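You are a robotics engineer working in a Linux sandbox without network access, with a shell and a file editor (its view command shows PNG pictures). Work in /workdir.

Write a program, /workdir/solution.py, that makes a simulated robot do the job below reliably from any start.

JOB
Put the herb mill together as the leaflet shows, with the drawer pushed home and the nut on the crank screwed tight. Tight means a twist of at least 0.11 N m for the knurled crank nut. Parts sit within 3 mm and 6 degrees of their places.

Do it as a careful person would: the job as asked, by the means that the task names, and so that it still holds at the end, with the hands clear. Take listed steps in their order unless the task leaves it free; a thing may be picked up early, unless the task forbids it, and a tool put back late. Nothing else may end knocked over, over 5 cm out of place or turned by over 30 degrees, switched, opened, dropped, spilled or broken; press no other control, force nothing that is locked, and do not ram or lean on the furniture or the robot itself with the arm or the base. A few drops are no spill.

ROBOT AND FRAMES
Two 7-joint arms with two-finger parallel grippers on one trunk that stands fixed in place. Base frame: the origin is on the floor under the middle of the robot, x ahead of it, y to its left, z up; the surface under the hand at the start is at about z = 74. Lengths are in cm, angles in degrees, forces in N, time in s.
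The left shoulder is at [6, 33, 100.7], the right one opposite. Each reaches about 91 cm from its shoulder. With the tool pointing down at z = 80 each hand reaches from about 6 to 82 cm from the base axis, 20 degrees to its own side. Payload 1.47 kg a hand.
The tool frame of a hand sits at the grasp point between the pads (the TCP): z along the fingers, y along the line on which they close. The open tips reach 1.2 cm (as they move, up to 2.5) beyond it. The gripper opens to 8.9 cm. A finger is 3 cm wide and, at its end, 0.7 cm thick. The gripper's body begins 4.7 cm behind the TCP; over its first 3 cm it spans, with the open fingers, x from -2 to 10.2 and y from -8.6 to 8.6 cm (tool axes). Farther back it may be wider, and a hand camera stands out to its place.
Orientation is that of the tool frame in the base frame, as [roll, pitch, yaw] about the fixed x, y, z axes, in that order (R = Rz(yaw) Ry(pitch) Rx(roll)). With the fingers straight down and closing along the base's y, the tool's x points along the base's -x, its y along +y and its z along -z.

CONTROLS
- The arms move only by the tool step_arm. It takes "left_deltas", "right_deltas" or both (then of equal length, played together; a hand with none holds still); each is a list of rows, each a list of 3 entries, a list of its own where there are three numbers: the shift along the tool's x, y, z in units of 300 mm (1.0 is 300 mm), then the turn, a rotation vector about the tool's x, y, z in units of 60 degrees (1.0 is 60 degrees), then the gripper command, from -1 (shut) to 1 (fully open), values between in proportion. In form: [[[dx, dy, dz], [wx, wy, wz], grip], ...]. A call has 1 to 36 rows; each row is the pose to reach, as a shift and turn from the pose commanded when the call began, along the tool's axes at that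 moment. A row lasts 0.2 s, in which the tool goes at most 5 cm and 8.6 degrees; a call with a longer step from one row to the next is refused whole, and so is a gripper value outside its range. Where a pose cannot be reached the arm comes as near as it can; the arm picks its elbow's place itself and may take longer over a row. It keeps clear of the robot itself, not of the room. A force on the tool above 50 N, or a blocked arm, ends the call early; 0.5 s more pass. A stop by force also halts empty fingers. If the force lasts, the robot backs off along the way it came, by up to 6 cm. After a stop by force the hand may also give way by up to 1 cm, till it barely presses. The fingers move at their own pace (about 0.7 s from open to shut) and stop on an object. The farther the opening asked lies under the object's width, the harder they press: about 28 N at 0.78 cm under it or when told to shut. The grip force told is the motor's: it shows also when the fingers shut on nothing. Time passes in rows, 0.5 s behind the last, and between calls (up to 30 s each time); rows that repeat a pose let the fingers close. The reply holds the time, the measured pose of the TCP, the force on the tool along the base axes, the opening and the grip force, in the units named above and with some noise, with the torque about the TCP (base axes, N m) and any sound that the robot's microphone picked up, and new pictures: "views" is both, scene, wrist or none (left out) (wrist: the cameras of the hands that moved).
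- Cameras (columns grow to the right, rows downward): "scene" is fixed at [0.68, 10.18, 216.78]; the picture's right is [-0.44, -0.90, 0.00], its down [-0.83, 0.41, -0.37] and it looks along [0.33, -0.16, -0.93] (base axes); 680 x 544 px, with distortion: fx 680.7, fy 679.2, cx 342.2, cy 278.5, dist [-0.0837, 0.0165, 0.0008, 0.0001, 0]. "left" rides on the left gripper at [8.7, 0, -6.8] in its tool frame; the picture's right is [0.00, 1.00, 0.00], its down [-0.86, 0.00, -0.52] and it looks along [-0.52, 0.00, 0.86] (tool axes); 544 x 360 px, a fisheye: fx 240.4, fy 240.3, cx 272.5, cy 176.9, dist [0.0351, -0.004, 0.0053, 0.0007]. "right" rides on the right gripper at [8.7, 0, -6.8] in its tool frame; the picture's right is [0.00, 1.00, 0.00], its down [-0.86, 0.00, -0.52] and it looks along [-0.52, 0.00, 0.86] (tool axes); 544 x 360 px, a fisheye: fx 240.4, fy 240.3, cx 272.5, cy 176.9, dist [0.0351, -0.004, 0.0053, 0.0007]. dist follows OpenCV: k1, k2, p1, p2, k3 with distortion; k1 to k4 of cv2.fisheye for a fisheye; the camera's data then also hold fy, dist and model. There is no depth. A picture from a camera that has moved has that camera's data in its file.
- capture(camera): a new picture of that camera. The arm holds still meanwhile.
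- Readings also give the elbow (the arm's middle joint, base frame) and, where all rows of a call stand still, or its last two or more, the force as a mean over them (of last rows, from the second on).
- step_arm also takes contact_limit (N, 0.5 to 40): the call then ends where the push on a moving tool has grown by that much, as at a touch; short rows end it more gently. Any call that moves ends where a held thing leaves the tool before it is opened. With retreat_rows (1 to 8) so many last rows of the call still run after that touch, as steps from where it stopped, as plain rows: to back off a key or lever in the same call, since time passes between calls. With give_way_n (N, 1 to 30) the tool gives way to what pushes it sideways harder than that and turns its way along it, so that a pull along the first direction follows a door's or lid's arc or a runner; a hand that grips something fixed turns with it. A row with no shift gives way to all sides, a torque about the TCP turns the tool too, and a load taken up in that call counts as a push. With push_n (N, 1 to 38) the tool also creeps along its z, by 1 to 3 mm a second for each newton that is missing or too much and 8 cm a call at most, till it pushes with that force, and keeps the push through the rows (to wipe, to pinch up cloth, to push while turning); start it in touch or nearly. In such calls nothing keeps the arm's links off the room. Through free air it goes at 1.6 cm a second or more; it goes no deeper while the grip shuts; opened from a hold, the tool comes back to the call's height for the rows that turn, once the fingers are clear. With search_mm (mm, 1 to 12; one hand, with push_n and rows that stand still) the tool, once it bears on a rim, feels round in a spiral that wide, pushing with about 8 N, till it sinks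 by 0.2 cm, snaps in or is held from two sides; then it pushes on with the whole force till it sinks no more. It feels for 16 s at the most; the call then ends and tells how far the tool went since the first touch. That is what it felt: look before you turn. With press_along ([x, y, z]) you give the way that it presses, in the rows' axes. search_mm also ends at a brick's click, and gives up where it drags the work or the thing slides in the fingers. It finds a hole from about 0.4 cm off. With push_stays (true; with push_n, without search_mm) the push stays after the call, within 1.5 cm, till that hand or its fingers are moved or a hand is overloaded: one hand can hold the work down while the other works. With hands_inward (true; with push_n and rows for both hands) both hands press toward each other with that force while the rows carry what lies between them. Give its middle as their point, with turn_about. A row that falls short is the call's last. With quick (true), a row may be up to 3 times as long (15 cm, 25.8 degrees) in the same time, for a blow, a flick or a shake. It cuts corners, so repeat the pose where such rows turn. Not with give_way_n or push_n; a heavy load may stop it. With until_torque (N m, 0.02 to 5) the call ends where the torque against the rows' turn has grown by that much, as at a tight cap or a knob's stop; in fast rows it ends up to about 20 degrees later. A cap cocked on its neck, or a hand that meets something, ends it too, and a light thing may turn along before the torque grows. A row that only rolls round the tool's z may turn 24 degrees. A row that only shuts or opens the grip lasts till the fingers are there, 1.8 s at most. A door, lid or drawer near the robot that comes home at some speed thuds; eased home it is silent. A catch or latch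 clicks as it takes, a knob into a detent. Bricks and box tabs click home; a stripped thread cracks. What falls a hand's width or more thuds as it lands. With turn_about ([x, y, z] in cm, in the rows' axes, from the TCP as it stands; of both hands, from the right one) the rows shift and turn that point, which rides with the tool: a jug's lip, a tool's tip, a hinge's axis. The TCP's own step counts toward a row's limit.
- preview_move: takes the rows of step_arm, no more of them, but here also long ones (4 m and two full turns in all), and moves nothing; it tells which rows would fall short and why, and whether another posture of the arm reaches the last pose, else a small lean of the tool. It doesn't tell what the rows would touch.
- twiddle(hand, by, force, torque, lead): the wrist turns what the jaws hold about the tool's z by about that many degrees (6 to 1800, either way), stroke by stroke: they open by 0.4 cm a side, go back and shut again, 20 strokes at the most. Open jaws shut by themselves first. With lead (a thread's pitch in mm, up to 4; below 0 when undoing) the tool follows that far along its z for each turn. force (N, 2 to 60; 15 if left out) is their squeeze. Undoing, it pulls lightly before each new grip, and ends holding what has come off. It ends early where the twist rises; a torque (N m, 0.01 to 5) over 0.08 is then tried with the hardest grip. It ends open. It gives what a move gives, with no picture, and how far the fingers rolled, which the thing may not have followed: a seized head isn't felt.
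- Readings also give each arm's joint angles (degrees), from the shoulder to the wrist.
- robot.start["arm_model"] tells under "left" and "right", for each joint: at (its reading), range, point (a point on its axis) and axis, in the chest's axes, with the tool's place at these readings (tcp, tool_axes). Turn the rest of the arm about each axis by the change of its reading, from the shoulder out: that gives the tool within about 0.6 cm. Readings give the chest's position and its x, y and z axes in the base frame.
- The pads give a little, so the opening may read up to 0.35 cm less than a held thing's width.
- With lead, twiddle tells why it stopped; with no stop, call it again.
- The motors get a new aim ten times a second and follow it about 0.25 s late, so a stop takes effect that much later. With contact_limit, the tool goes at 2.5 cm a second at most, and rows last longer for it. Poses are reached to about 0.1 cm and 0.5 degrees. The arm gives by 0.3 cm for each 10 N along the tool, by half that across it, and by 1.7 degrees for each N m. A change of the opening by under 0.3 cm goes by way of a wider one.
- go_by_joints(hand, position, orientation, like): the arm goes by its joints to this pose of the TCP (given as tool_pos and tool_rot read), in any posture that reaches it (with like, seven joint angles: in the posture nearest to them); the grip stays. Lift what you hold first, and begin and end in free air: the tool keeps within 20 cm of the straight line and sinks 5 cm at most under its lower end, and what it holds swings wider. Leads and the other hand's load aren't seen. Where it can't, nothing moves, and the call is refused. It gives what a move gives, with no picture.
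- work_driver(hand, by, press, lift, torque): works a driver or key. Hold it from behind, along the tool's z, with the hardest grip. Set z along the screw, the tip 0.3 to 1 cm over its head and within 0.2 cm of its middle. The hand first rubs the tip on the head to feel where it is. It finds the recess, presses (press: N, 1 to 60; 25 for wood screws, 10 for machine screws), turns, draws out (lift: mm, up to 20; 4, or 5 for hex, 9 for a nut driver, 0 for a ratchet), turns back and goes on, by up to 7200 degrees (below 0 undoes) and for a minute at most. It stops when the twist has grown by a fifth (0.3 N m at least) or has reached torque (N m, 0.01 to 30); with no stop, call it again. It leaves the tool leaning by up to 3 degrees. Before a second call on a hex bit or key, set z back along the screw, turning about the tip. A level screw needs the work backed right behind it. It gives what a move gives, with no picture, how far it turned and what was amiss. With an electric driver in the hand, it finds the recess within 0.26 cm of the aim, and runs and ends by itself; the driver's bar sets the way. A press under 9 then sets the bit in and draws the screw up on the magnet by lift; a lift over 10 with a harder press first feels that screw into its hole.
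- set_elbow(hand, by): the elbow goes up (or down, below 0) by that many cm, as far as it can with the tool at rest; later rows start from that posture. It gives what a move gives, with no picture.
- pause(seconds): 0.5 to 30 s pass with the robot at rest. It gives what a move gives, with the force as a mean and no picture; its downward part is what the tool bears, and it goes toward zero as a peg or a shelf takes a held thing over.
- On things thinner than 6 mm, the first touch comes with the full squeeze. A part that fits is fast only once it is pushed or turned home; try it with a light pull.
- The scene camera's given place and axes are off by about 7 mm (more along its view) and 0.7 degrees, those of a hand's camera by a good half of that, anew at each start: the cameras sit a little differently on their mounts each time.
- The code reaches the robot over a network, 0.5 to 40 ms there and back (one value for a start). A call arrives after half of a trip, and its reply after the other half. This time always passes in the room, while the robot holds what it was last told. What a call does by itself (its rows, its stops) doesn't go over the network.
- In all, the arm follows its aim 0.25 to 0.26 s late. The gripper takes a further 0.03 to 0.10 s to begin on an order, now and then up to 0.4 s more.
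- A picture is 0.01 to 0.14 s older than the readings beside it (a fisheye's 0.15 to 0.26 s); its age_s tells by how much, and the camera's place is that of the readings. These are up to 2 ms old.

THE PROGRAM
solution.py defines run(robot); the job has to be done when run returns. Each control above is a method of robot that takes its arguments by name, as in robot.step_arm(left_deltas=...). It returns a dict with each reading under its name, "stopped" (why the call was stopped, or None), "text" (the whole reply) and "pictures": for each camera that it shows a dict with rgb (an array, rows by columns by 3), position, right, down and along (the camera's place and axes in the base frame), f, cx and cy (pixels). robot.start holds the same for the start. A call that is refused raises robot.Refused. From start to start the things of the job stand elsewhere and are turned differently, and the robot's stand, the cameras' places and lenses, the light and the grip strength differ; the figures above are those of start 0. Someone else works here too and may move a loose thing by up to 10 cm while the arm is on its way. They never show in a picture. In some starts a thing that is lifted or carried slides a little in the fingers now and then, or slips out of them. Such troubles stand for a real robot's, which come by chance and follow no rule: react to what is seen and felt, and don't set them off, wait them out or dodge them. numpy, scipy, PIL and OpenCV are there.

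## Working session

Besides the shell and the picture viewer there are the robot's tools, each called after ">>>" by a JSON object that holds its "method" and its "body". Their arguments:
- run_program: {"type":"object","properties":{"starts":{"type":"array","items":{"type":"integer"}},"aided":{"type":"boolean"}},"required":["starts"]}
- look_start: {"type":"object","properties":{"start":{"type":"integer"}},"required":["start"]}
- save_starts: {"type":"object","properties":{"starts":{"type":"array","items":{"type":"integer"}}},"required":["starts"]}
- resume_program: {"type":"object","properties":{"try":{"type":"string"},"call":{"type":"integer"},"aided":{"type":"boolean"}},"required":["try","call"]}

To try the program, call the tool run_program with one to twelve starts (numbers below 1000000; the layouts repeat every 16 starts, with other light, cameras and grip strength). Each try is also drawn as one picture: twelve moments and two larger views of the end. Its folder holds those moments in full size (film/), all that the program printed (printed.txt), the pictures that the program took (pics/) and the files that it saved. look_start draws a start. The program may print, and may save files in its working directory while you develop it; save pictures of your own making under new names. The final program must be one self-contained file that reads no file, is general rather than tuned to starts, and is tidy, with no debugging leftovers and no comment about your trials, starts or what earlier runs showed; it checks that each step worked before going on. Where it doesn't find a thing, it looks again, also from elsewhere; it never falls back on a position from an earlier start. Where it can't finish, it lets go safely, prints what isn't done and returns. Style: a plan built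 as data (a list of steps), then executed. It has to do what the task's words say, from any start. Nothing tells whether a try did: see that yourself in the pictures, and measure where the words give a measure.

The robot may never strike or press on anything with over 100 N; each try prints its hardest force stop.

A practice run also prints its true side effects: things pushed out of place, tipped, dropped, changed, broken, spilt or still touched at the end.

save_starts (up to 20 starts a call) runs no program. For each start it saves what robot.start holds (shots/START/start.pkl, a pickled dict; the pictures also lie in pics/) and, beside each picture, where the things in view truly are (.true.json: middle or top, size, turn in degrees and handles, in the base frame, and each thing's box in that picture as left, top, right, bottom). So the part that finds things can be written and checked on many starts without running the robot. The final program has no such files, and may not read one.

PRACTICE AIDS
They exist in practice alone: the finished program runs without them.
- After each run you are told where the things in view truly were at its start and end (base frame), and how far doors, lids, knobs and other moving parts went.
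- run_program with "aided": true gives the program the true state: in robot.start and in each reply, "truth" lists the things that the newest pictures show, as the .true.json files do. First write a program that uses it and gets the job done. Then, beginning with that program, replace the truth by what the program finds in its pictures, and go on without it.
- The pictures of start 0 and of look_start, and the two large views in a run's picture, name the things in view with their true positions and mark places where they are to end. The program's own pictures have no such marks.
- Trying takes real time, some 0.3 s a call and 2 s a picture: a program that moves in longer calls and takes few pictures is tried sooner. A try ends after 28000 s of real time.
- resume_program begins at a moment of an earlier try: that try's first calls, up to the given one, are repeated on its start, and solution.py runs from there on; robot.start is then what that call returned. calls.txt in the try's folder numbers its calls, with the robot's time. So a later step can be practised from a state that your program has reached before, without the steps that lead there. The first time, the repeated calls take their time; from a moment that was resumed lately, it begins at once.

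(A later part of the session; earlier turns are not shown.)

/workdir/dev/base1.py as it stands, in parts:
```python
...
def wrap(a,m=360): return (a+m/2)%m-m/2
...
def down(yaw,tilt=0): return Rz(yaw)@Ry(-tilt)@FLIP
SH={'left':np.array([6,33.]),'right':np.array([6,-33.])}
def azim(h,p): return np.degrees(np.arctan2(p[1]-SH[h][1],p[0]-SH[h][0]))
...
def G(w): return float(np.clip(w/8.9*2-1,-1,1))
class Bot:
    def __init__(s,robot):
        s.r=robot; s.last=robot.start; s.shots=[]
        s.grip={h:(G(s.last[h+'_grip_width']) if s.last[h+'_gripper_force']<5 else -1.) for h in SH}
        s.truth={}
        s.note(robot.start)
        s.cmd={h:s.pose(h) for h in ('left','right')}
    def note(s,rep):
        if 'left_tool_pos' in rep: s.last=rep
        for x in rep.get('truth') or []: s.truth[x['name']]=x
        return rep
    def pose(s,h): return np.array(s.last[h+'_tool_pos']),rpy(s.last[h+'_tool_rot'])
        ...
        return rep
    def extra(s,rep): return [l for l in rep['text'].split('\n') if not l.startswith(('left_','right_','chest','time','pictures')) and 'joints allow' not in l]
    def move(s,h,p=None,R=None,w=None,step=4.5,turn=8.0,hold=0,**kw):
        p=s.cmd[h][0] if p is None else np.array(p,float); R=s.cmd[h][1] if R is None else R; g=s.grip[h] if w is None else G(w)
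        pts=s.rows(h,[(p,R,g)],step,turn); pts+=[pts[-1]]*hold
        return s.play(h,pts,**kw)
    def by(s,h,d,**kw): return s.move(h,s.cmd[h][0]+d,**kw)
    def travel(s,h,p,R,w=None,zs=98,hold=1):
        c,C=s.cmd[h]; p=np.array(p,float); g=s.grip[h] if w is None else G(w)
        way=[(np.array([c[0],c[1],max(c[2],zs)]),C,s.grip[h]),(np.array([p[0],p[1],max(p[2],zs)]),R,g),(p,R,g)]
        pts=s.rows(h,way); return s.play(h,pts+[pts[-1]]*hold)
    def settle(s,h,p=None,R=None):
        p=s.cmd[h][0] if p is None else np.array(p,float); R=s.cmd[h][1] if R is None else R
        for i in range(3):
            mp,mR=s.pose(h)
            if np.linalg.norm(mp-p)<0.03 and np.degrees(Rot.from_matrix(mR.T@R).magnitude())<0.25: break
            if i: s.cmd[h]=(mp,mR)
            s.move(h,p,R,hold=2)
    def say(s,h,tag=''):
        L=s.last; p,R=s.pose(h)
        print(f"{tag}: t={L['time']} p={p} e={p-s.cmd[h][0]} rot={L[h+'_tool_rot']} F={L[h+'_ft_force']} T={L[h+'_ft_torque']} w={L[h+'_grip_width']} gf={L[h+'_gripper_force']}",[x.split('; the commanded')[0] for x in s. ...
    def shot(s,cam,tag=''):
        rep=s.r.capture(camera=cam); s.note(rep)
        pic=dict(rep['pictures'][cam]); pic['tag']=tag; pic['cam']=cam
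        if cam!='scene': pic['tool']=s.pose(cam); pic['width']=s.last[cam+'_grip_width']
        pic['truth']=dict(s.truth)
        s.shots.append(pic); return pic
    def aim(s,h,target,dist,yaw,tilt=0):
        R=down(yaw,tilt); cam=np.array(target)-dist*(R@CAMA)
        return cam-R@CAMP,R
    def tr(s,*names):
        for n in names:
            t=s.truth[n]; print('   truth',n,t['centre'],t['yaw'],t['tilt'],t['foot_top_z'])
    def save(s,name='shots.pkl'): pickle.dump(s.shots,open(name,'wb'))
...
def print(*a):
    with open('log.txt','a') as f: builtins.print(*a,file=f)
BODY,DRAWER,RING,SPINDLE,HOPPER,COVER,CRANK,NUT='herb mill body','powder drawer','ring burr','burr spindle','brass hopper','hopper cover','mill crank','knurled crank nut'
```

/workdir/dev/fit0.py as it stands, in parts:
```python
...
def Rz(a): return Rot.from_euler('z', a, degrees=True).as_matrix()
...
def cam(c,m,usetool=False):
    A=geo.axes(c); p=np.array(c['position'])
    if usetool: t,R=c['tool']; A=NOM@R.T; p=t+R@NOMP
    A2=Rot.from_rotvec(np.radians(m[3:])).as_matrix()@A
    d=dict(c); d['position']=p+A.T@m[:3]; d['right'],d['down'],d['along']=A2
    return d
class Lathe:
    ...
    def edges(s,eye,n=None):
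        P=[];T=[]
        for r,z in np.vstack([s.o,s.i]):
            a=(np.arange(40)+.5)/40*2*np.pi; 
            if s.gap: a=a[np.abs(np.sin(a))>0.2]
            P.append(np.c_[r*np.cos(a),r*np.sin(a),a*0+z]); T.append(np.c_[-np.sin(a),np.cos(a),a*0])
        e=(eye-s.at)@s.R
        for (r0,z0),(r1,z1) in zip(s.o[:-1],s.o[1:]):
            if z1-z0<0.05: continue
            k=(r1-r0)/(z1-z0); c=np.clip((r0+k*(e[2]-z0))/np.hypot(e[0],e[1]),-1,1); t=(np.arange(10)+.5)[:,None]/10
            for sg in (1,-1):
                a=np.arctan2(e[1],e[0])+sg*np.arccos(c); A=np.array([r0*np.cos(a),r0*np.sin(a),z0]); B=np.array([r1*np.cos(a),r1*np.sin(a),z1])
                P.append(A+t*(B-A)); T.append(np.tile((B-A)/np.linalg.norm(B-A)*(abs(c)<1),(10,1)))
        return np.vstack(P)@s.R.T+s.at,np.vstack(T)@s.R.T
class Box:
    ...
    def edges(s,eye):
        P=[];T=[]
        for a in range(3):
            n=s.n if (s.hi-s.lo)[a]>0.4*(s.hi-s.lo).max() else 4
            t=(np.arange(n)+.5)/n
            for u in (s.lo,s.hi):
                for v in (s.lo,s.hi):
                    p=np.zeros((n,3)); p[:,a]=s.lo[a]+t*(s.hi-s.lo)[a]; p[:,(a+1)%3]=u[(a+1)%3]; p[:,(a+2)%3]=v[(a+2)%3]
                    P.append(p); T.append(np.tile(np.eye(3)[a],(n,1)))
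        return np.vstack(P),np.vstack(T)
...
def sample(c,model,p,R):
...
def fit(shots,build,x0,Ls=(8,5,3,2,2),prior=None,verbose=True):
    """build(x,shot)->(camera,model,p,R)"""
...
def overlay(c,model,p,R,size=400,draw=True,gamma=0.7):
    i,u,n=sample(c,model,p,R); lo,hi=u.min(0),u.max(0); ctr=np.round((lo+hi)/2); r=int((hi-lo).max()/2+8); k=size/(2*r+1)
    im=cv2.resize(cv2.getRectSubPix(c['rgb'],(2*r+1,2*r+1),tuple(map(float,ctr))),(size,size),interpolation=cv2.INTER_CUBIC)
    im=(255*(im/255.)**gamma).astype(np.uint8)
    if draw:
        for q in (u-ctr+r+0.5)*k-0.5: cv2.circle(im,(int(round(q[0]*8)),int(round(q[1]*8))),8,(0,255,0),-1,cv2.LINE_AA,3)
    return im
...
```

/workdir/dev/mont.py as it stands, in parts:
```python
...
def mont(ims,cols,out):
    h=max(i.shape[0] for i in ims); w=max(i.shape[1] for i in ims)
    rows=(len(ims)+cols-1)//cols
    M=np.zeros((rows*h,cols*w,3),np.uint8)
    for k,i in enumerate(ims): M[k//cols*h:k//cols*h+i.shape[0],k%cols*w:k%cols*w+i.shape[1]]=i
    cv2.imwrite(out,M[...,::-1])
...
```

View /tmp/a.png

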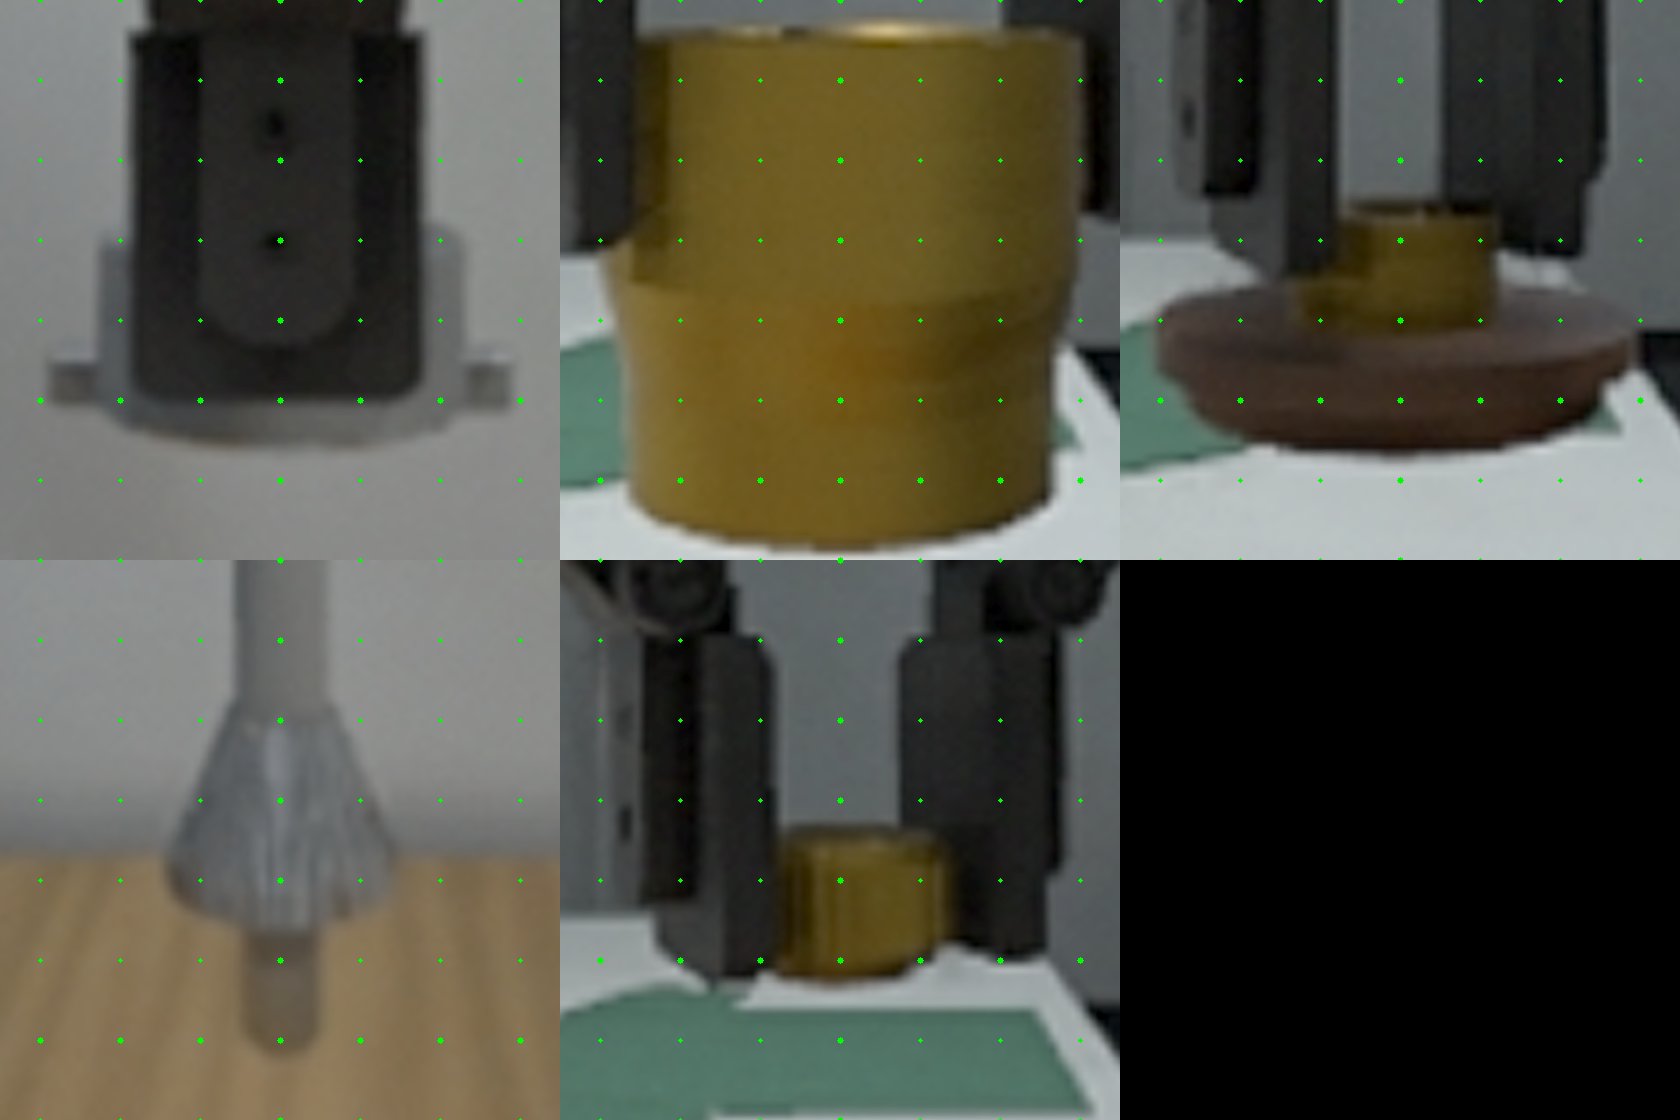

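```bash
cd /workdir/dev && cat > m4.py <<'EOF'
from fit0 import *; from mont import mont
import sys
A=pickle.load(open(f'../runs/006_start3/shots.pkl','rb')); cal=pickle.load(open('cal3.pkl','rb'))
YAX=np.array([[1,0,0],[0,0,-1],[0,1,0.]])  # lathe z -> -y
M={
'ring burr':(lambda d:[Lathe([(2.25,0),(2.25,2.2)],[(d[0],0),(d[1],2.2)]),Box((2.2,2.85),d[2],(0,d[3]),4),Box((-2.85,-2.2),d[2],(0,d[3]),4)],[1.6,1.7,.35,.55]),
'brass hopper':(lambda d:[Lathe([(d[0],0),(d[0],d[1]),(2.95,d[2]),(2.95,5.6)],[(d[3],0),(d[3],d[4]),(d[5],d[4]+.01),(d[5],d[6]),(d[7],d[6]+.01),(d[8],d[2]),(d[8],5.6)])],[2.65,1.7,2.8,2.35,1.0,1.9,1.4,2.3,2.7]),
'knurled crank nut':(lambda d:[Lathe([(d[0],0),(d[0],d[1]),(1.4,d[1]+.01),(1.4,d[2]),(d[3],1.8)])],[.9,.3,1.6,1.25]),
'hopper cover':(lambda d:[Lathe([(d[0],0),(d[0],d[1]),(2.95,d[1]+.01),(2.95,d[2]),(d[3],d[4]),(d[3],2.4)],[(d[5],0),(d[5],2.4)])],[2.6,.5,.85,1.25,1.2,.65]),
'burr spindle':(lambda d:[Lathe([(.48,0),(.48,2),(1.45,2.01),(1.45,2.2),(.7,4.1),(.6,4.11),(.6,d[0])]),Box(d[1],d[1],(d[0],d[2]),4),Lathe([(d[3],d[2]),(d[3],12.9)])],[10.8,.43,11.7,.38]),
'powder drawer':(lambda d:[Box(3.6,(d[0],d[1]),(0,4.4)),Box((-2.8,-d[3]),(d[1],6.1),(d[4],d[2])),Box((d[3],2.8),(d[1],6.1),(d[4],d[2])),Box(d[3],(d[5],6.1),(d[4],d[2])),Lathe([(d[6],-d[0]),(d[6],d[7]),(d[8],d[7]+.01),(d[8],6.1)],at=(0,0,d[9]),R=YAX)],[-3.6,-2.9,3.8,2.4,0.1,5.7,.45,4.6,.9,2.2]),
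}
ims=[]
for n,(mk,D) in M.items():
    S=[s for s in A if s['tag'] in (n,n+' open')]; t=S[0]['truth'][n]
    b=lambda x,s:(cam(s,cal[s['cam']][:6],True),mk(x[4:]),np.r_[x[:3]],Rz(x[3]))
    x=np.r_[t['centre'][:2],t['foot_top_z'][0],t['yaw'],D]
    x=fit(S,b,x,(4,3,2,2),prior=[.2,.2,.1,1]+[0.1]*len(D))
    print(n,x[:4],t['centre'],t['yaw'],t['foot_top_z'][0],'\n   ',x[4:],D)
    ims+=[overlay(*b(x,s),size=330) for s in (S[0],S[3],S[4])]
ims=[ims[3*j+i] for i in range(3) for j in range(6)]
mont([cv2.resize(i,(280,280),interpolation=cv2.INTER_AREA) for i in ims],6,'/tmp/a.png')
EOF
time python3 m4.py
```

```text
n 852 median|r| 0.354 rms 0.48
ring burr [44.208  8.519 73.987 -6.708] [44.2, 8.5, 75.1] -7.0 74.0 
    [1.73  1.785 0.35  0.584] [1.6, 1.7, 0.35, 0.55]
n 1178 median|r| 0.266 rms 0.495
brass hopper [45.585 -3.572 73.951 34.992] [45.6, -3.6, 76.8] 35.0 74.0 
    [2.676 1.439 2.585 2.425 1.024 1.837 1.391 2.356 2.746] [2.65, 1.7, 2.8, 2.35, 1.0, 1.9, 1.4, 2.3, 2.7]
n 617 median|r| 0.216 rms 0.379
knurled crank nut [ 51.075 -14.061  73.876 -33.   ] [51.1, -14.1, 74.9] -33.0 74.0 
    [0.996 0.561 1.544 1.223] [0.9, 0.3, 1.6, 1.25]Traceback (most recent call last):
  File "/workdir/dev/m4.py", line 18, in <module>
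    x=fit(S,b,x,(4,3,2,2),prior=[.2,.2,.1,1]+[0.1]*len(D))
  File "/workdir/dev/fit0.py", line 100, in fit
    r=res(x); J=np.array([(res(x+1e-3*e)-r)/1e-3 for e in np.eye(len(x))]).T; dx=np.zeros(len(x))
  File "/workdir/dev/fit0.py", line 96, in res
    c,model,p,R=build(x,s); P=edges(model,(c['position']-p)@R)[0][i]
                              ~~~~~~~~~~~~~~~~~~~~~~~~~~~~~~~~~~~^^^
IndexError: index 380 is out of bounds for axis 0 with size 380

real	0m4.662s
user	0m4.565s
sys	0m0.227s
```

View /tmp/a.png

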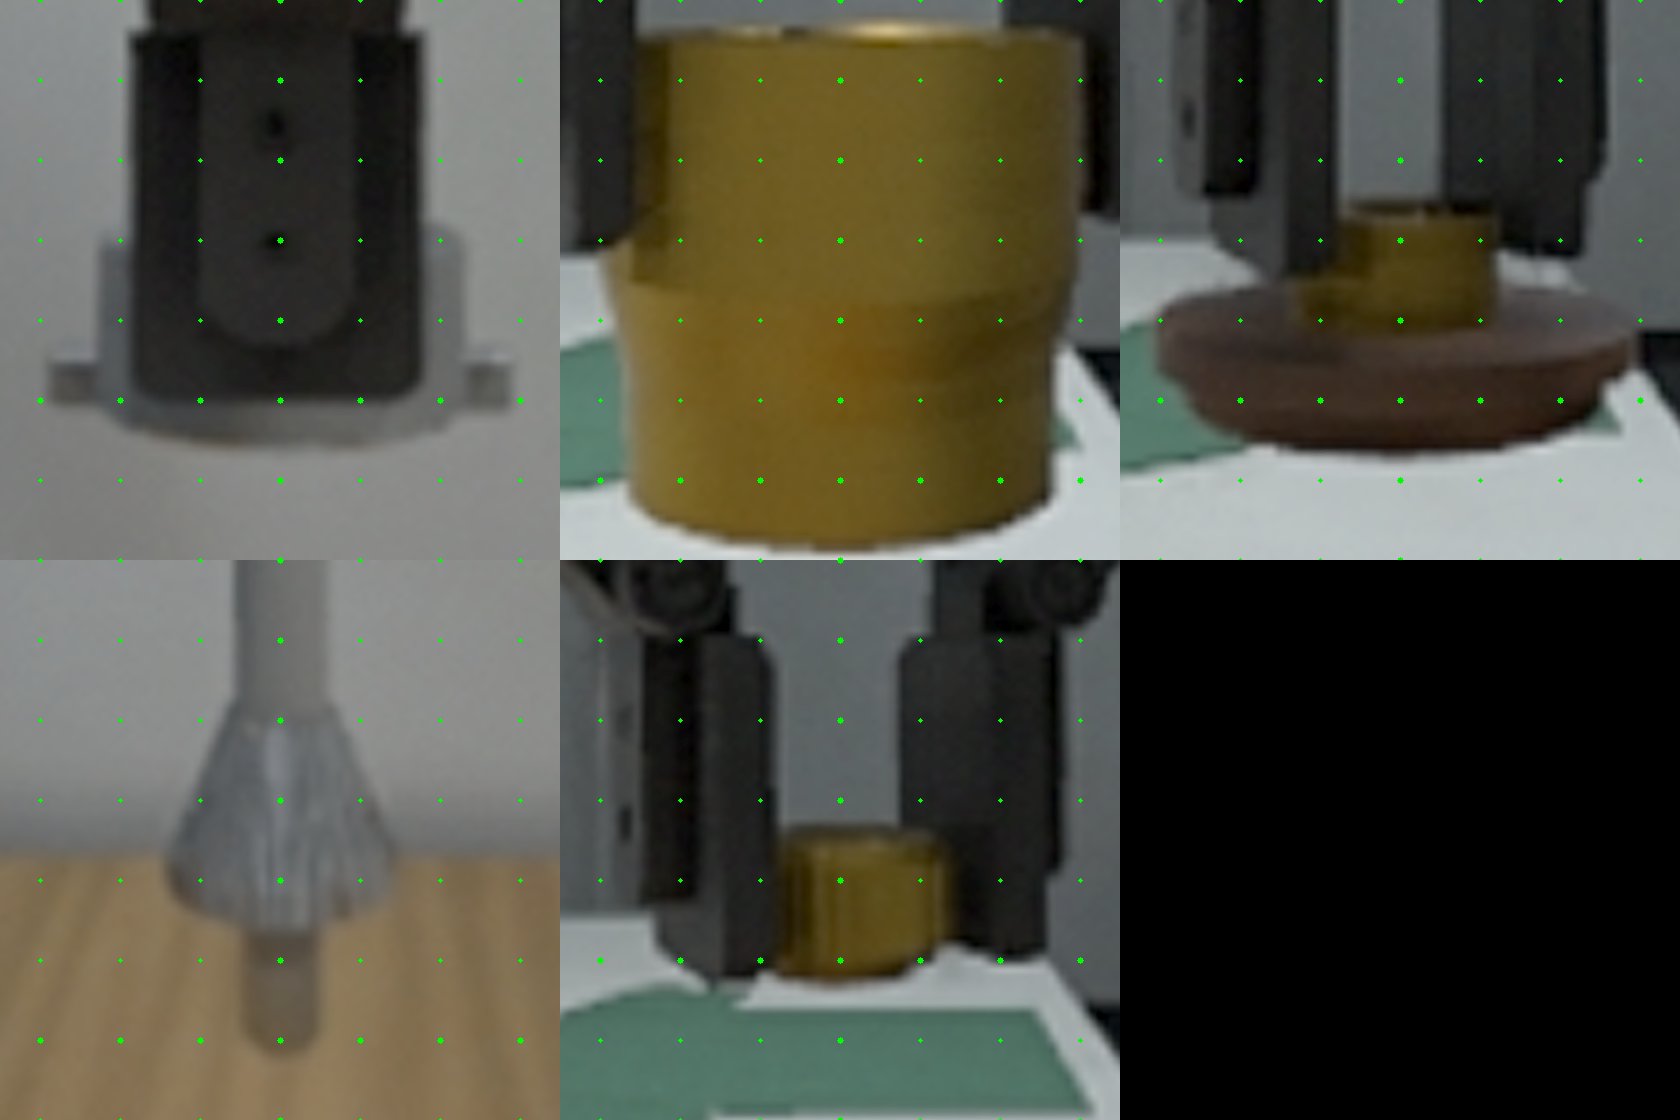

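```bash
cd /workdir/dev && python3 - <<'EOF'
s=open('fit0.py').read()
s=s.replace("            if z1-z0<0.05: continue\n            k=(r1-r0)/(z1-z0);","            k=(r1-r0)/(z1-z0+1e-9);").replace("*(abs(c)<1),","*(abs(c)<1)*(z1-z0>0.25),")
s=s.replace("n=s.n if (s.hi-s.lo)[a]>0.4*(s.hi-s.lo).max() else 4","n=s.n if a<2 else 6")
open('fit0.py','w').write(s)
EOF
time python3 m4.py | tail -9
```

```text
n 607 median|r| 0.217 rms 0.379
knurled crank nut [ 51.075 -14.062  73.876 -33.   ] [51.1, -14.1, 74.9] -33.0 74.0 
    [0.996 0.56  1.544 1.223] [0.9, 0.3, 1.6, 1.25]
n 905 median|r| 0.328 rms 0.495
hopper cover [  53.415  -38.872   74.842 -113.121] [53.4, -38.9, 76.0] -113.0 74.8 
    [2.6   0.432 1.09  1.306 1.127 0.627] [2.6, 0.5, 0.85, 1.25, 1.2, 0.65]
n 1123 median|r| 0.341 rms 0.526
burr spindle [  67.782   19.73    75.025 -101.999] [67.8, 19.7, 81.4] -102.0 75.0 
    [10.736  0.414 11.666  0.303] [10.8, 0.43, 11.7, 0.38]Traceback (most recent call last):
  File "/workdir/dev/m4.py", line 20, in <module>
    ims+=[overlay(*b(x,s),size=330) for s in (S[0],S[3],S[4])]
          ~~~~~~~^^^^^^^^^^^^^^^^^^
  File "/workdir/dev/fit0.py", line 108, in overlay
    i,u,n=sample(c,model,p,R); lo,hi=u.min(0),u.max(0); ctr=np.round((lo+hi)/2); r=int((hi-lo).max()/2+8); k=size/(2*r+1)
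                                     ~~~~~^^^
    return umr_minimum(a, axis, None, out, keepdims, initial, where)
ValueError: zero-size array to reduction operation minimum which has no identity

real	0m5.528s
user	0m5.461s
sys	0m0.229s
```

View /tmp/a.png

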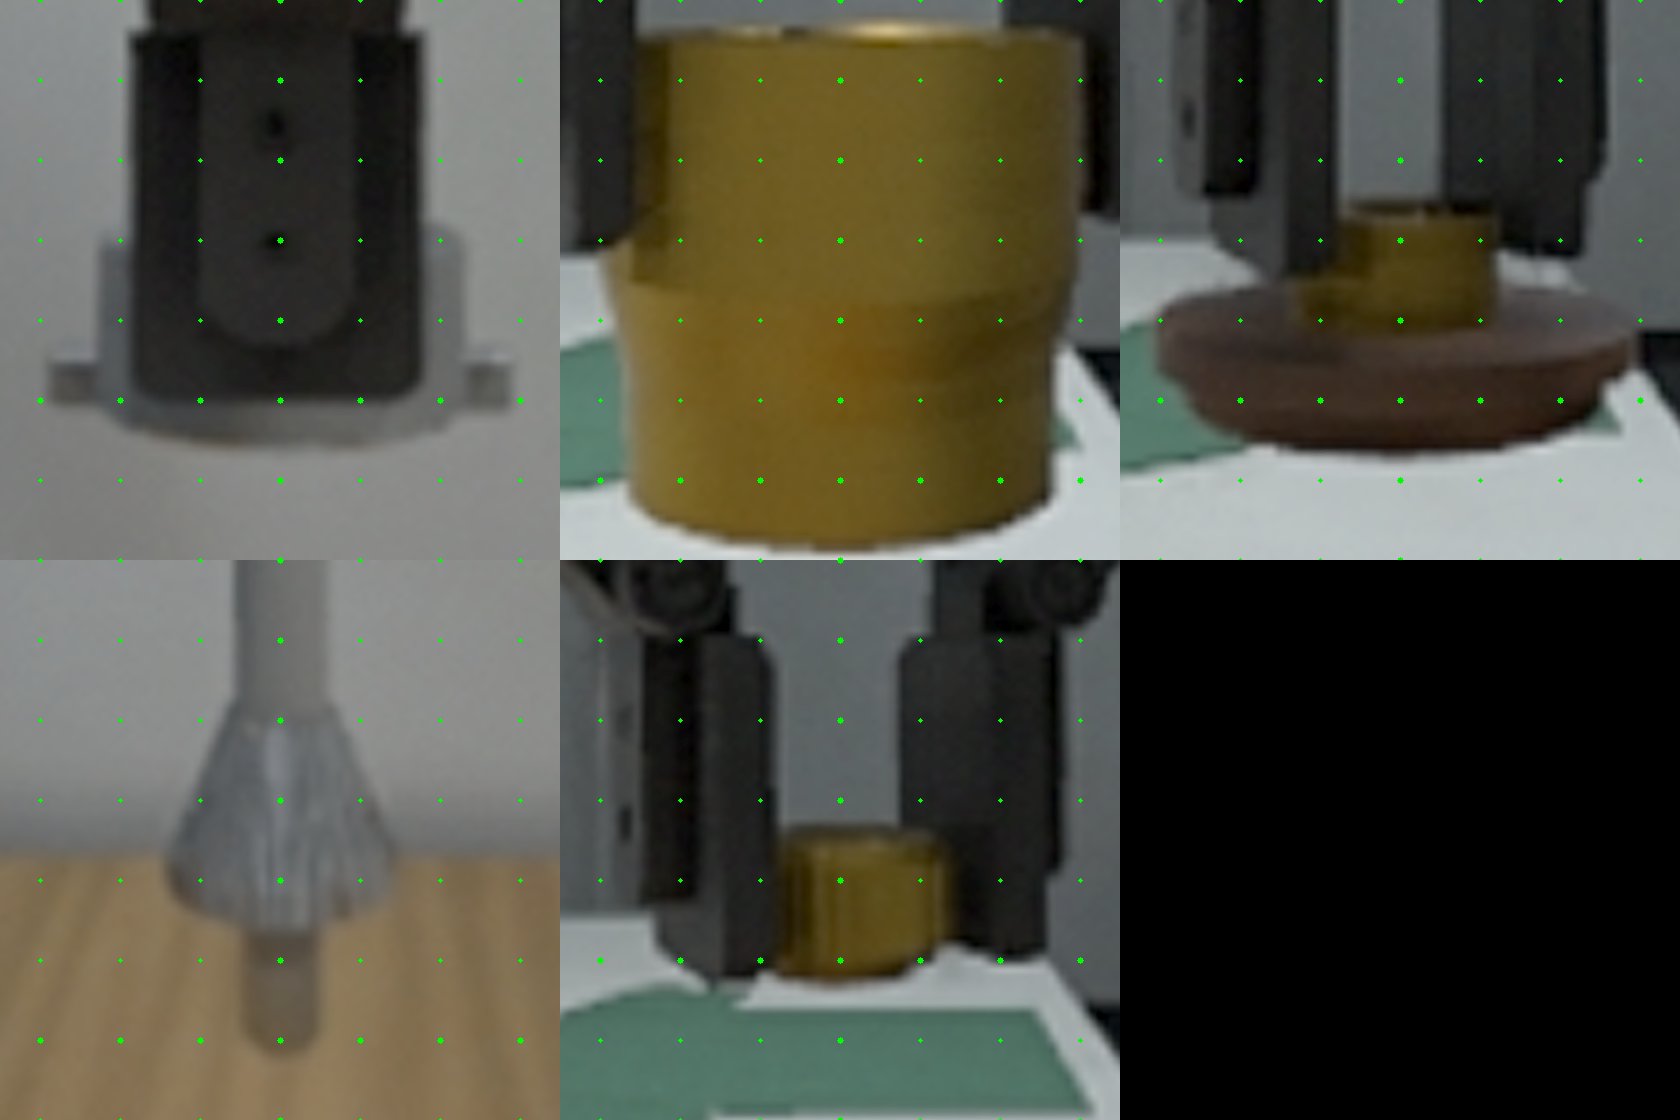

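```bash
cd /workdir/dev && rm /tmp/a.png && python3 - <<'EOF'
s=open('fit0.py').read()
s=s.replace("i,u,n=sample(c,model,p,R); lo,hi","i,u,n=sample(c,model,p,R)\n    if not len(i): return cv2.resize(c['rgb'],(size,size))\n    lo,hi")
open('fit0.py','w').write(s)
EOF
python3 m4.py | tail -3; ls /tmp/a.png
```

```text
n 1333 median|r| 0.354 rms 0.535
powder drawer [ 67.628  30.679  74.76  -71.942] [67.6, 30.7, 77.0] -72.0 74.8 
    [-3.665 -2.911  3.862  2.423  0.373  5.482  0.475  4.767  0.927  2.149] [-3.6, -2.9, 3.8, 2.4, 0.1, 5.7, 0.45, 4.6, 0.9, 2.2]
/tmp/a.png
```

View /tmp/a.png

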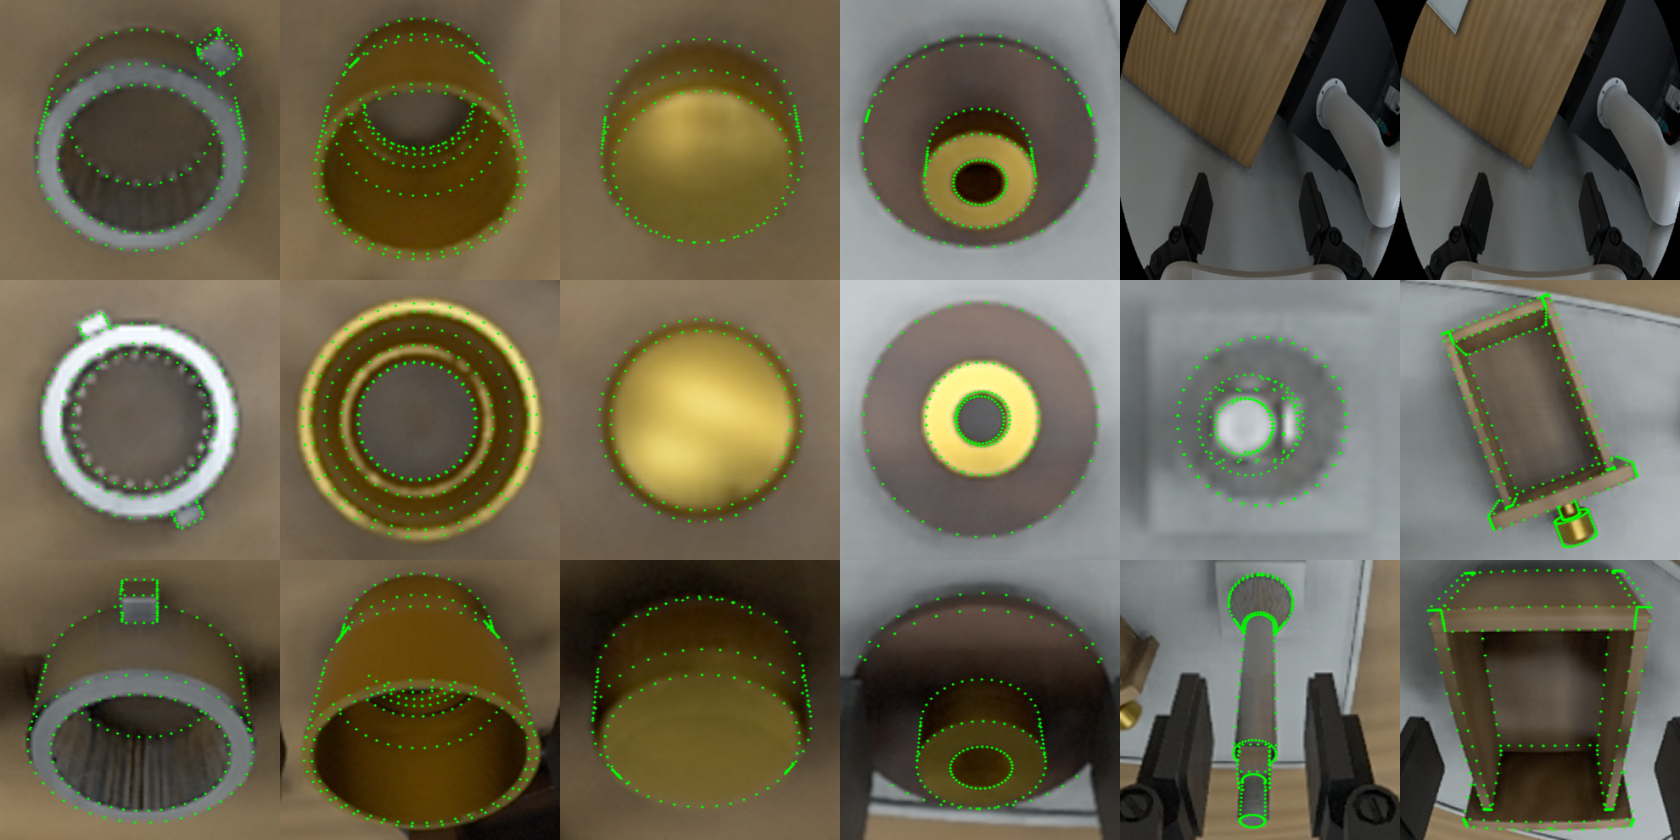

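```bash
cd /workdir/dev && python3 - <<'EOF'
s=open('base1.py').read()
s=s.replace("""        s.r=robot; s.last""","""        s.r=Timed(robot); s.last""")
s=s.replace("class Bot:","""import time
class Timed:
    def __init__(s,r): s.r=r; s.Refused=r.Refused; s.t=r.start['time']
    def __getattr__(s,n):
        def f(**k):
            t=time.time(); rep=getattr(s.r,n)(**k); t2=rep.get('time',s.t)
            with open('times.txt','a') as o: o.write(f"{n} real {time.time()-t:.2f} sim {t2-s.t:.2f} {[x for x in k if 'deltas' not in x]}\\n")
            s.t=t2; return rep
        return f
class Bot:""")
s=s.replace("and 'joints allow' not in l]","and 'joints allow' not in l and 'so far' not in l]")
open('base1.py','w').write(s)
EOF
cat > exp5.py <<'EOF'
def run(robot):
    b=Bot(robot); T=b.truth
    PARK={'left':([32,36,104],down(-60)),'right':([30,-38,104],down(60))}
    for h in SH: b.move(h,*PARK[h])
    b.shot('scene')
    C=np.array(T[BODY]['centre']); C[2]=74; Y=T[BODY]['yaw']; RB=Rz(Y)
    def foot(n): t=T[n]; return np.array([*t['centre'][:2],t['foot_top_z'][0]]),Rz(t['yaw'])
    def pick(h,n,local,yaw,w,tilt=0,zs=92):
        o,R=foot(n); p=o+R@np.array(local); Q=down(yaw,tilt)
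        b.travel(h,p+[0,0,4],Q,w=w,zs=zs); b.move(h,p,step=1.5,hold=1)
        b.move(h,w=0); b.say(h,'shut '+n); mp,mR=b.pose(h)
        return R.T@(mp-o),R.T@mR
    def check(h,n): b.shot(h,n+' placed'); b.tr(n,BODY)
    def put(h,n,g,o,R,up,w,zs):
        p=o+R@g[0]; Q=R@g[1]
        b.travel(h,p+[0,0,up],Q,zs=zs); b.settle(h); b.say(h,'over '+n); b.shot(h,n+' over'); b.tr(n)
        b.move(h,p-[0,0,0.5],step=0.4,contact_limit=5); b.say(h,'down'); print('   left to go',b.pose(h)[0]-p)
        b.shot(h,n+' down'); b.tr(n)
        if w:
            b.move(h,w=w); b.by(h,[0,0,up+2]); check(h,n)
    h='left'
    g=pick(h,DRAWER,[0,-1.2,1.5+2.15],T[DRAWER]['yaw']-90,8)
    o=C+RB@[0,-5.2-6.1-1,2.3]; p=o+RB@g[0]
    b.travel(h,p,RB@g[1],zs=91); b.settle(h); b.shot(h,'drawer before'); b.tr(DRAWER)
    b.by(h,RB@[0,6.2,0],step=0.4,contact_limit=5); b.say(h,'in'); b.shot(h,'drawer in'); b.tr(DRAWER)
    b.move(h,w=7); b.by(h,[0,0,5]); b.shot(h,'drawer free'); b.tr(DRAWER)
    p=C+RB@[0,-14.6,3.4+2.5]; b.move(h,p+[0,0,5],w=0.3); b.move(h,p); b.move(h,C+RB@[0,-9,5.9],step=0.4,contact_limit=6); b.say(h,'home'); print(RB.T@(b.pose(h)[0]-C))
    b.by(h,RB@[0,-1,0]); b.by(h,[0,0,10]); check(h,DRAWER)
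    g=pick(h,RING,[0,0,0.9+2.35],T[RING]['yaw'],7)
    put(h,RING,g,C+[0,0,9],Rz(Y),1.5,6,93)
    g=pick(h,SPINDLE,[0,0,9+2.5],T[SPINDLE]['yaw']+90,3,zs=96)
    put(h,SPINDLE,g,C+[0,0,7],Rz(Y),5,3,101)
    g=pick(h,HOPPER,[0,0,3.2+2.1],-25,8,zs=101)
    put(h,HOPPER,g,C+[0,0,10.2],Rz(T[HOPPER]['yaw']),3,7.5,102)
    b.travel(h,*PARK[h],zs=102); h='right'
    g=pick(h,COVER,[0,0,1.3+2.5],20,5)
    put(h,COVER,g,C+[0,0,15.35],Rz(T[COVER]['yaw']),5.2,4,100)
    for a,t in ((45,31),(-30,0),(100,-15)):
        p,R=b.aim(h,C+[0,0,19],15,a,t); b.move(h,p,R,w=8.9,hold=1); b.shot(h,'top')
    for a,t in ((45,31),(-30,0),(120,0)):
        p,R=b.aim(h,T[CRANK]['centre'],17,a,t); b.travel(h,p,R,zs=102 if a==45 else 80); b.shot(h,CRANK)
    g=pick(h,CRANK,[-3.85,0,0.15+2.53],T[CRANK]['yaw']+180,4,zs=84)
    print('spindle yaw',T[SPINDLE]['yaw'],Y)
    put(h,CRANK,g,C+[0,0,17.75],Rz(Y+wrap(T[SPINDLE]['yaw']-Y,90)),2.8,3.5,100)
    b.save()
    a=azim(h,T[NUT]['centre'])
    g=pick(h,NUT,[0,0,0.5+2.5],a,5,tilt=0,zs=102)
    put(h,NUT,g,C+[0,0,18.6],Rz(T[NUT]['yaw']),2,0,101)
    b.save()
    for i in range(2):
        rep=b.note(b.r.twiddle(hand=h,by=720,force=15,torque=0.15,lead=1.25)); b.say(h,'twiddle'); b.shot(h,'tw'); b.tr(NUT,CRANK,SPINDLE)
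    b.cmd[h]=b.pose(h); b.by(h,[0,0,6],w=8); b.shot(h,'end'); b.tr(NUT,CRANK,SPINDLE,COVER,HOPPER,RING,DRAWER)
    b.save()
EOF
cat base1.py exp5.py > ../solution.py
```

```text
(no output)
```

>>> {"method": "run_program", "body": {"starts": [8], "aided": true}}

```text
start 8: the program ran to its end; ended at 192 s after 116 calls; force stops 0; side effects: none; picture: runs/007_start8/film.png
truly, at the start (base frame, cm): herb mill body middle [42.6, 10.3, 78.8], turned -112.0 degrees; powder drawer middle [63.7, 49.7, 77.0], turned -88.0 degrees; ring burr middle [59.8, 17.5, 75.1], turned -35.0 degrees; burr spindle middle [68.8, 34.4, 81.4], turned -88.0 degrees; brass hopper middle [66.1, 5.7, 76.8], turned -76.0 degrees; hopper cover middle [56.6, -26.5, 76.0], turned -46.0 degrees; mill crank middle [41.2, -10.4, 75.9], turned -119.0 degrees; knurled crank nut middle [74.0, -6.9, 74.9], turned -76.0 degrees; crank board middle [59.1, -16.8, 74.5], turned -90.0 degrees; burr board middle [64.0, 42.2, 75.5], turned -88.0 degrees
truly, at the end (base frame, cm): herb mill body middle [42.6, 10.3, 78.8], turned -112.0 degrees; powder drawer middle [31.7, 14.5, 76.7], turned -113.0 degrees; ring burr middle [51.6, 23.4, 75.1], turned -36.0 degrees; burr spindle middle [42.5, 10.5, 87.5], turned -107.0 degrees; brass hopper middle [42.4, 10.6, 86.5], turned -73.0 degrees; hopper cover middle [42.5, 10.6, 89.9], turned -44.0 degrees; mill crank middle [33.8, -7.4, 75.2], turned 70.0 degrees; knurled crank nut middle [73.8, -6.7, 74.9], turned -72.0 degrees; crank board middle [59.1, -16.8, 74.5], turned -90.0 degrees; burr board middle [64.0, 42.2, 75.5], turned -88.0 degrees
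```

```bash
cd /workdir; d=$(ls -d runs/* | tail -1); grep -v "truth herb mill body \[42.6, 10.3, 78.8\] -112" $d/log.txt | cut -c1-330; awk '{r[$1]+=$3; s[$1]+=$5; n[$1]++} END {for (k in r) print k,n[k],r[k],s[k]}' $d/times.txt
```

```text
shut powder drawer: t=17.9 p=[62.56 49.42 78.47] e=[ 0.06 -0.24  0.02] rot=[-180.0, -0.1, -178.1] F=[-0.8, 0.2, 0.1] T=[-0.03, 0.01, 0.0] w=5.59 gf=27.4 []
   truth powder drawer [31.2, 14.7, 78.6] -112.0 0 [76.3, 80.8]
in: t=35.3 p=[31.07 14.76 79.99] e=[0. 0. 0.] rot=[-179.8, -0.2, 157.9] F=[-1.0, 1.1, 0.4] T=[-0.02, 0.06, 0.02] w=5.59 gf=27.6 ['stopped in row 5 (left hand): the force on the tool changed by as much as was asked']
   truth powder drawer [32.1, 14.3, 78.5] -112.0 0 [76.3, 80.7]
   truth powder drawer [31.8, 14.7, 76.7] -115.0 8 [73.7, 79.8]
home: t=40.0 p=[29.23 15.41 80.94] e=[0. 0. 0.] rot=[-179.8, -0.1, 157.9] F=[-1.3, 1.2, 2.5] T=[0.05, 0.05, 0.01] w=0.25 gf=0.2 ['stopped in row 2 (left hand): the force on the tool changed by as much as was asked']
[  0.27 -14.31   6.94]
   truth powder drawer [31.7, 14.5, 76.7] -113.0 8 [73.7, 79.7]
shut ring burr: t=50.3 p=[59.94 17.66 77.2 ] e=[ 0.14  0.16 -0.05] rot=[179.8, -0.2, -35.1] F=[0.1, 0.5, 0.0] T=[-0.01, -0.01, -0.01] w=0.01 gf=22.1 []
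over ring burr: t=57.8 p=[42.86 10.14 87.74] e=[ 0.07 -0.06  0.04] rot=[-179.7, -0.2, -111.9] F=[0.1, 0.7, 0.6] T=[-0.01, 0.0, 0.02] w=0.01 gf=22.6 []
   truth ring burr [51.6, 23.4, 75.1] -36.0 0 [74.0, 76.2]
down: t=59.4 p=[42.9  10.25 85.78] e=[0.11 0.05 0.08] rot=[-179.8, -0.2, -111.8] F=[0.5, 0.8, -0.6] T=[0.01, -0.01, -0.03] w=0.01 gf=22.6 []
   left to go [ 0.11  0.05 -0.42]
   truth ring burr [51.6, 23.4, 75.1] -36.0 0 [74.0, 76.2]
   truth ring burr [51.6, 23.4, 75.1] -36.0 0 [74.0, 76.2]
shut burr spindle: t=68.5 p=[68.58 34.44 86.55] e=[-0.22  0.04  0.05] rot=[179.9, -0.1, 2.1] F=[-0.1, -0.4, -0.2] T=[0.01, 0.02, 0.01] w=1.19 gf=27.9 []
over burr spindle: t=75.2 p=[42.46 10.42 97.63] e=[ 0.04 -0.01  0.08] rot=[179.5, 0.1, -22.2] F=[-0.1, 0.4, -0.9] T=[0.01, -0.04, 0.01] w=1.19 gf=28.4 []
   truth burr spindle [42.6, 10.3, 92.5] -113.0 1 [86.1, 99.0]
down: t=78.9 p=[42.35 10.34 92.55] e=[0. 0. 0.] rot=[179.6, 0.0, -22.2] F=[0.7, 1.0, -0.2] T=[0.04, -0.12, -0.02] w=1.19 gf=28.3 ['stopped in row 14 (left hand): the force on the tool changed by as much as was asked']
   left to go [-0.07 -0.09  0.  ]
   truth burr spindle [42.5, 10.3, 87.5] -113.0 0 [81.0, 93.9]
   truth burr spindle [42.6, 10.3, 87.5] -113.0 0 [81.0, 93.9]
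shut brass hopper: t=87.0 p=[66.07  5.81 79.34] e=[-0.03  0.11  0.04] rot=[179.9, 0.2, -25.1] F=[-0.4, 0.1, -1.1] T=[0.05, 0.0, -0.05] w=5.97 gf=28.2 []
over brass hopper: t=94.2 p=[42.57 10.48 92.51] e=[ 0.    0.07 -0.03] rot=[179.9, 0.3, -24.2] F=[0.0, 1.6, -0.8] T=[-0.01, 0.0, 0.0] w=5.97 gf=27.6 []
   truth brass hopper [42.6, 10.4, 89.9] -74.0 0 [87.1, 92.7]
down: t=96.6 p=[42.56 10.5  89.25] e=[-0.01  0.09  0.21] rot=[179.9, 0.1, -24.2] F=[-0.4, 0.0, 2.0] T=[-0.02, 0.02, -0.01] w=5.97 gf=27.8 []
   left to go [-0.01  0.09 -0.29]
   truth brass hopper [42.6, 10.5, 86.7] -74.0 0 [83.9, 89.5]
   truth brass hopper [42.7, 10.4, 86.5] -73.0 0 [83.7, 89.3]
shut hopper cover: t=106.7 p=[ 56.76 -26.42  78.58] e=[ 0.16  0.08 -0.02] rot=[179.9, 0.3, 19.9] F=[-0.5, 0.9, -0.3] T=[0.0, 0.0, -0.01] w=2.58 gf=28.5 []
over hopper cover: t=113.9 p=[42.66 10.33 98.37] e=[-0.1  -0.05  0.04] rot=[179.5, 0.5, 19.9] F=[0.1, 0.2, -0.6] T=[-0.02, -0.03, -0.04] w=2.58 gf=27.3 []
   truth hopper cover [42.5, 10.3, 95.8] -46.0 0 [94.6, 97.1]
down: t=117.5 p=[42.7  10.39 92.57] e=[-0.06  0.01 -0.06] rot=[179.5, 0.5, 19.9] F=[0.0, 0.2, -0.7] T=[-0.08, -0.02, 0.02] w=2.58 gf=28.2 []
   left to go [-0.06  0.01 -0.56]
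   truth hopper cover [42.5, 10.3, 90.0] -46.0 0 [88.8, 91.3]
   truth hopper cover [42.5, 10.3, 89.9] -45.0 0 [88.7, 91.1]
shut mill crank: t=146.8 p=[42.83 -7.2  76.85] e=[-0.24 -0.17  0.17] rot=[-179.9, 0.5, 60.8] F=[-0.6, 0.7, 0.8] T=[-0.05, 0.03, 0.0] w=2.2 gf=28.1 []
spindle yaw -112.0 -112.0
over mill crank: t=153.4 p=[43.82 13.62 97.45] e=[-0.01 -0.05  0.05] rot=[-179.8, 0.2, 67.8] F=[-0.1, -0.5, -2.1] T=[0.04, -0.01, -0.01] w=2.2 gf=28.5 []
   truth mill crank [42.5, 10.3, 96.5] -112.0 0 [94.6, 98.4]
down: t=155.0 p=[43.89 13.58 96.72] e=[0. 0. 0.] rot=[-179.8, 0.2, 67.8] F=[0.1, -0.4, -0.2] T=[-0.01, 0.01, -0.02] w=2.2 gf=28.0 ['stopped in row 5 (right hand): the force on the tool changed by as much as was asked']
   left to go [ 0.06 -0.09  2.12]
   truth mill crank [42.5, 10.3, 95.8] -112.0 0 [93.9, 97.7]
   truth mill crank [33.8, -7.4, 75.2] 70.0 90 [73.9, 76.4]
   !! ['right hand out of reach, approached as far as the arm can: row 8 (row 8: the arm is stretched; short by 3.7 cm and 5.0 degrees)']
   !! ['right hand out of reach, approached as far as the arm can: row 19 (row 19: the arm is stretched; short by 0.8 cm and 0.0 degrees)']
shut knurled crank nut: t=164.8 p=[73.58 -6.83 78.27] e=[0.11 0.01 0.33] rot=[179.8, 0.0, 36.1] F=[0.3, 0.4, 5.0] T=[-0.01, -0.02, -0.03] w=0.01 gf=22.0 []
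   !! ['right hand out of reach, approached as far as the arm can: row 2 (row 2: the arm is stretched; short by 2.0 cm and 0.0 degrees)', 'stopped in row 3 (right hand): the held thing left the tool; the commanded pose is now the measured one']
over knurled crank nut: t=165.8 p=[73.74 -6.74 81.7 ] e=[0. 0. 0.] rot=[179.5, -0.9, 36.0] F=[0.6, 0.6, 4.2] T=[-0.04, 0.12, -0.04] w=0.01 gf=19.4 ['right hand out of reach, approached as far as the arm can: row 2 (row 2: the arm is stretched; short by 2.0 cm and 0.0 degrees)', 'stopped in row 3 (right hand): the held thing left
   truth knurled crank nut [73.8, -6.7, 74.9] -72.0 0 [74.0, 75.8]
down: t=186.7 p=[43.32  9.62 95.33] e=[0. 0. 0.] rot=[179.5, 0.1, 35.8] F=[1.9, -1.2, 0.7] T=[-0.01, 0.02, 0.01] w=0.01 gf=18.7 ['stopped in row 24 (right hand): the force on the tool changed by as much as was asked']
   left to go [ 1.14 -0.72 -1.54]
   truth knurled crank nut [73.8, -6.7, 74.9] -72.0 0 [74.0, 75.8]
twiddle: t=188.9 p=[43.4   9.6  95.25] e=[ 0.08 -0.02 -0.08] rot=[179.6, 0.2, 35.8] F=[0.2, -0.1, -0.7] T=[-0.01, -0.01, 0.01] w=0.01 gf=18.6 ['fingers rolled: 0.0', 'strokes: 0', 'stopped: the jaws are shut, and hold nothing']
   truth knurled crank nut [73.8, -6.7, 74.9] -72.0 0 [74.0, 75.8]
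   truth mill crank [33.8, -7.4, 75.2] 70.0 90 [73.9, 76.4]
   truth burr spindle [42.5, 10.6, 87.5] -110.0 3 [81.0, 94.1]
twiddle: t=191.0 p=[43.41  9.59 95.25] e=[ 0.09 -0.03 -0.08] rot=[179.6, 0.2, 35.8] F=[0.7, -1.5, -0.7] T=[-0.05, -0.01, 0.01] w=0.01 gf=18.7 ['fingers rolled: 0.0', 'strokes: 0', 'stopped: the jaws are shut, and hold nothing']
   truth knurled crank nut [73.8, -6.7, 74.9] -72.0 0 [74.0, 75.8]
   truth mill crank [33.8, -7.4, 75.2] 70.0 90 [73.9, 76.4]
   truth burr spindle [42.5, 10.6, 87.5] -110.0 3 [81.0, 94.1]
   truth knurled crank nut [73.8, -6.7, 74.9] -72.0 0 [74.0, 75.8]
   truth mill crank [33.8, -7.4, 75.2] 70.0 90 [73.9, 76.4]
   truth burr spindle [42.5, 10.5, 87.5] -107.0 2 [81.0, 94.0]
   truth hopper cover [42.5, 10.6, 89.9] -44.0 0 [88.7, 91.2]
   truth brass hopper [42.4, 10.6, 86.5] -73.0 0 [83.7, 89.3]
   truth ring burr [51.6, 23.4, 75.1] -36.0 0 [74.0, 76.2]
   truth powder drawer [31.7, 14.5, 76.7] -113.0 8 [73.7, 79.7]
twiddle 2 9.02 4.3
step_arm 83 271.36 187.8
capture 31 59.12 0
```

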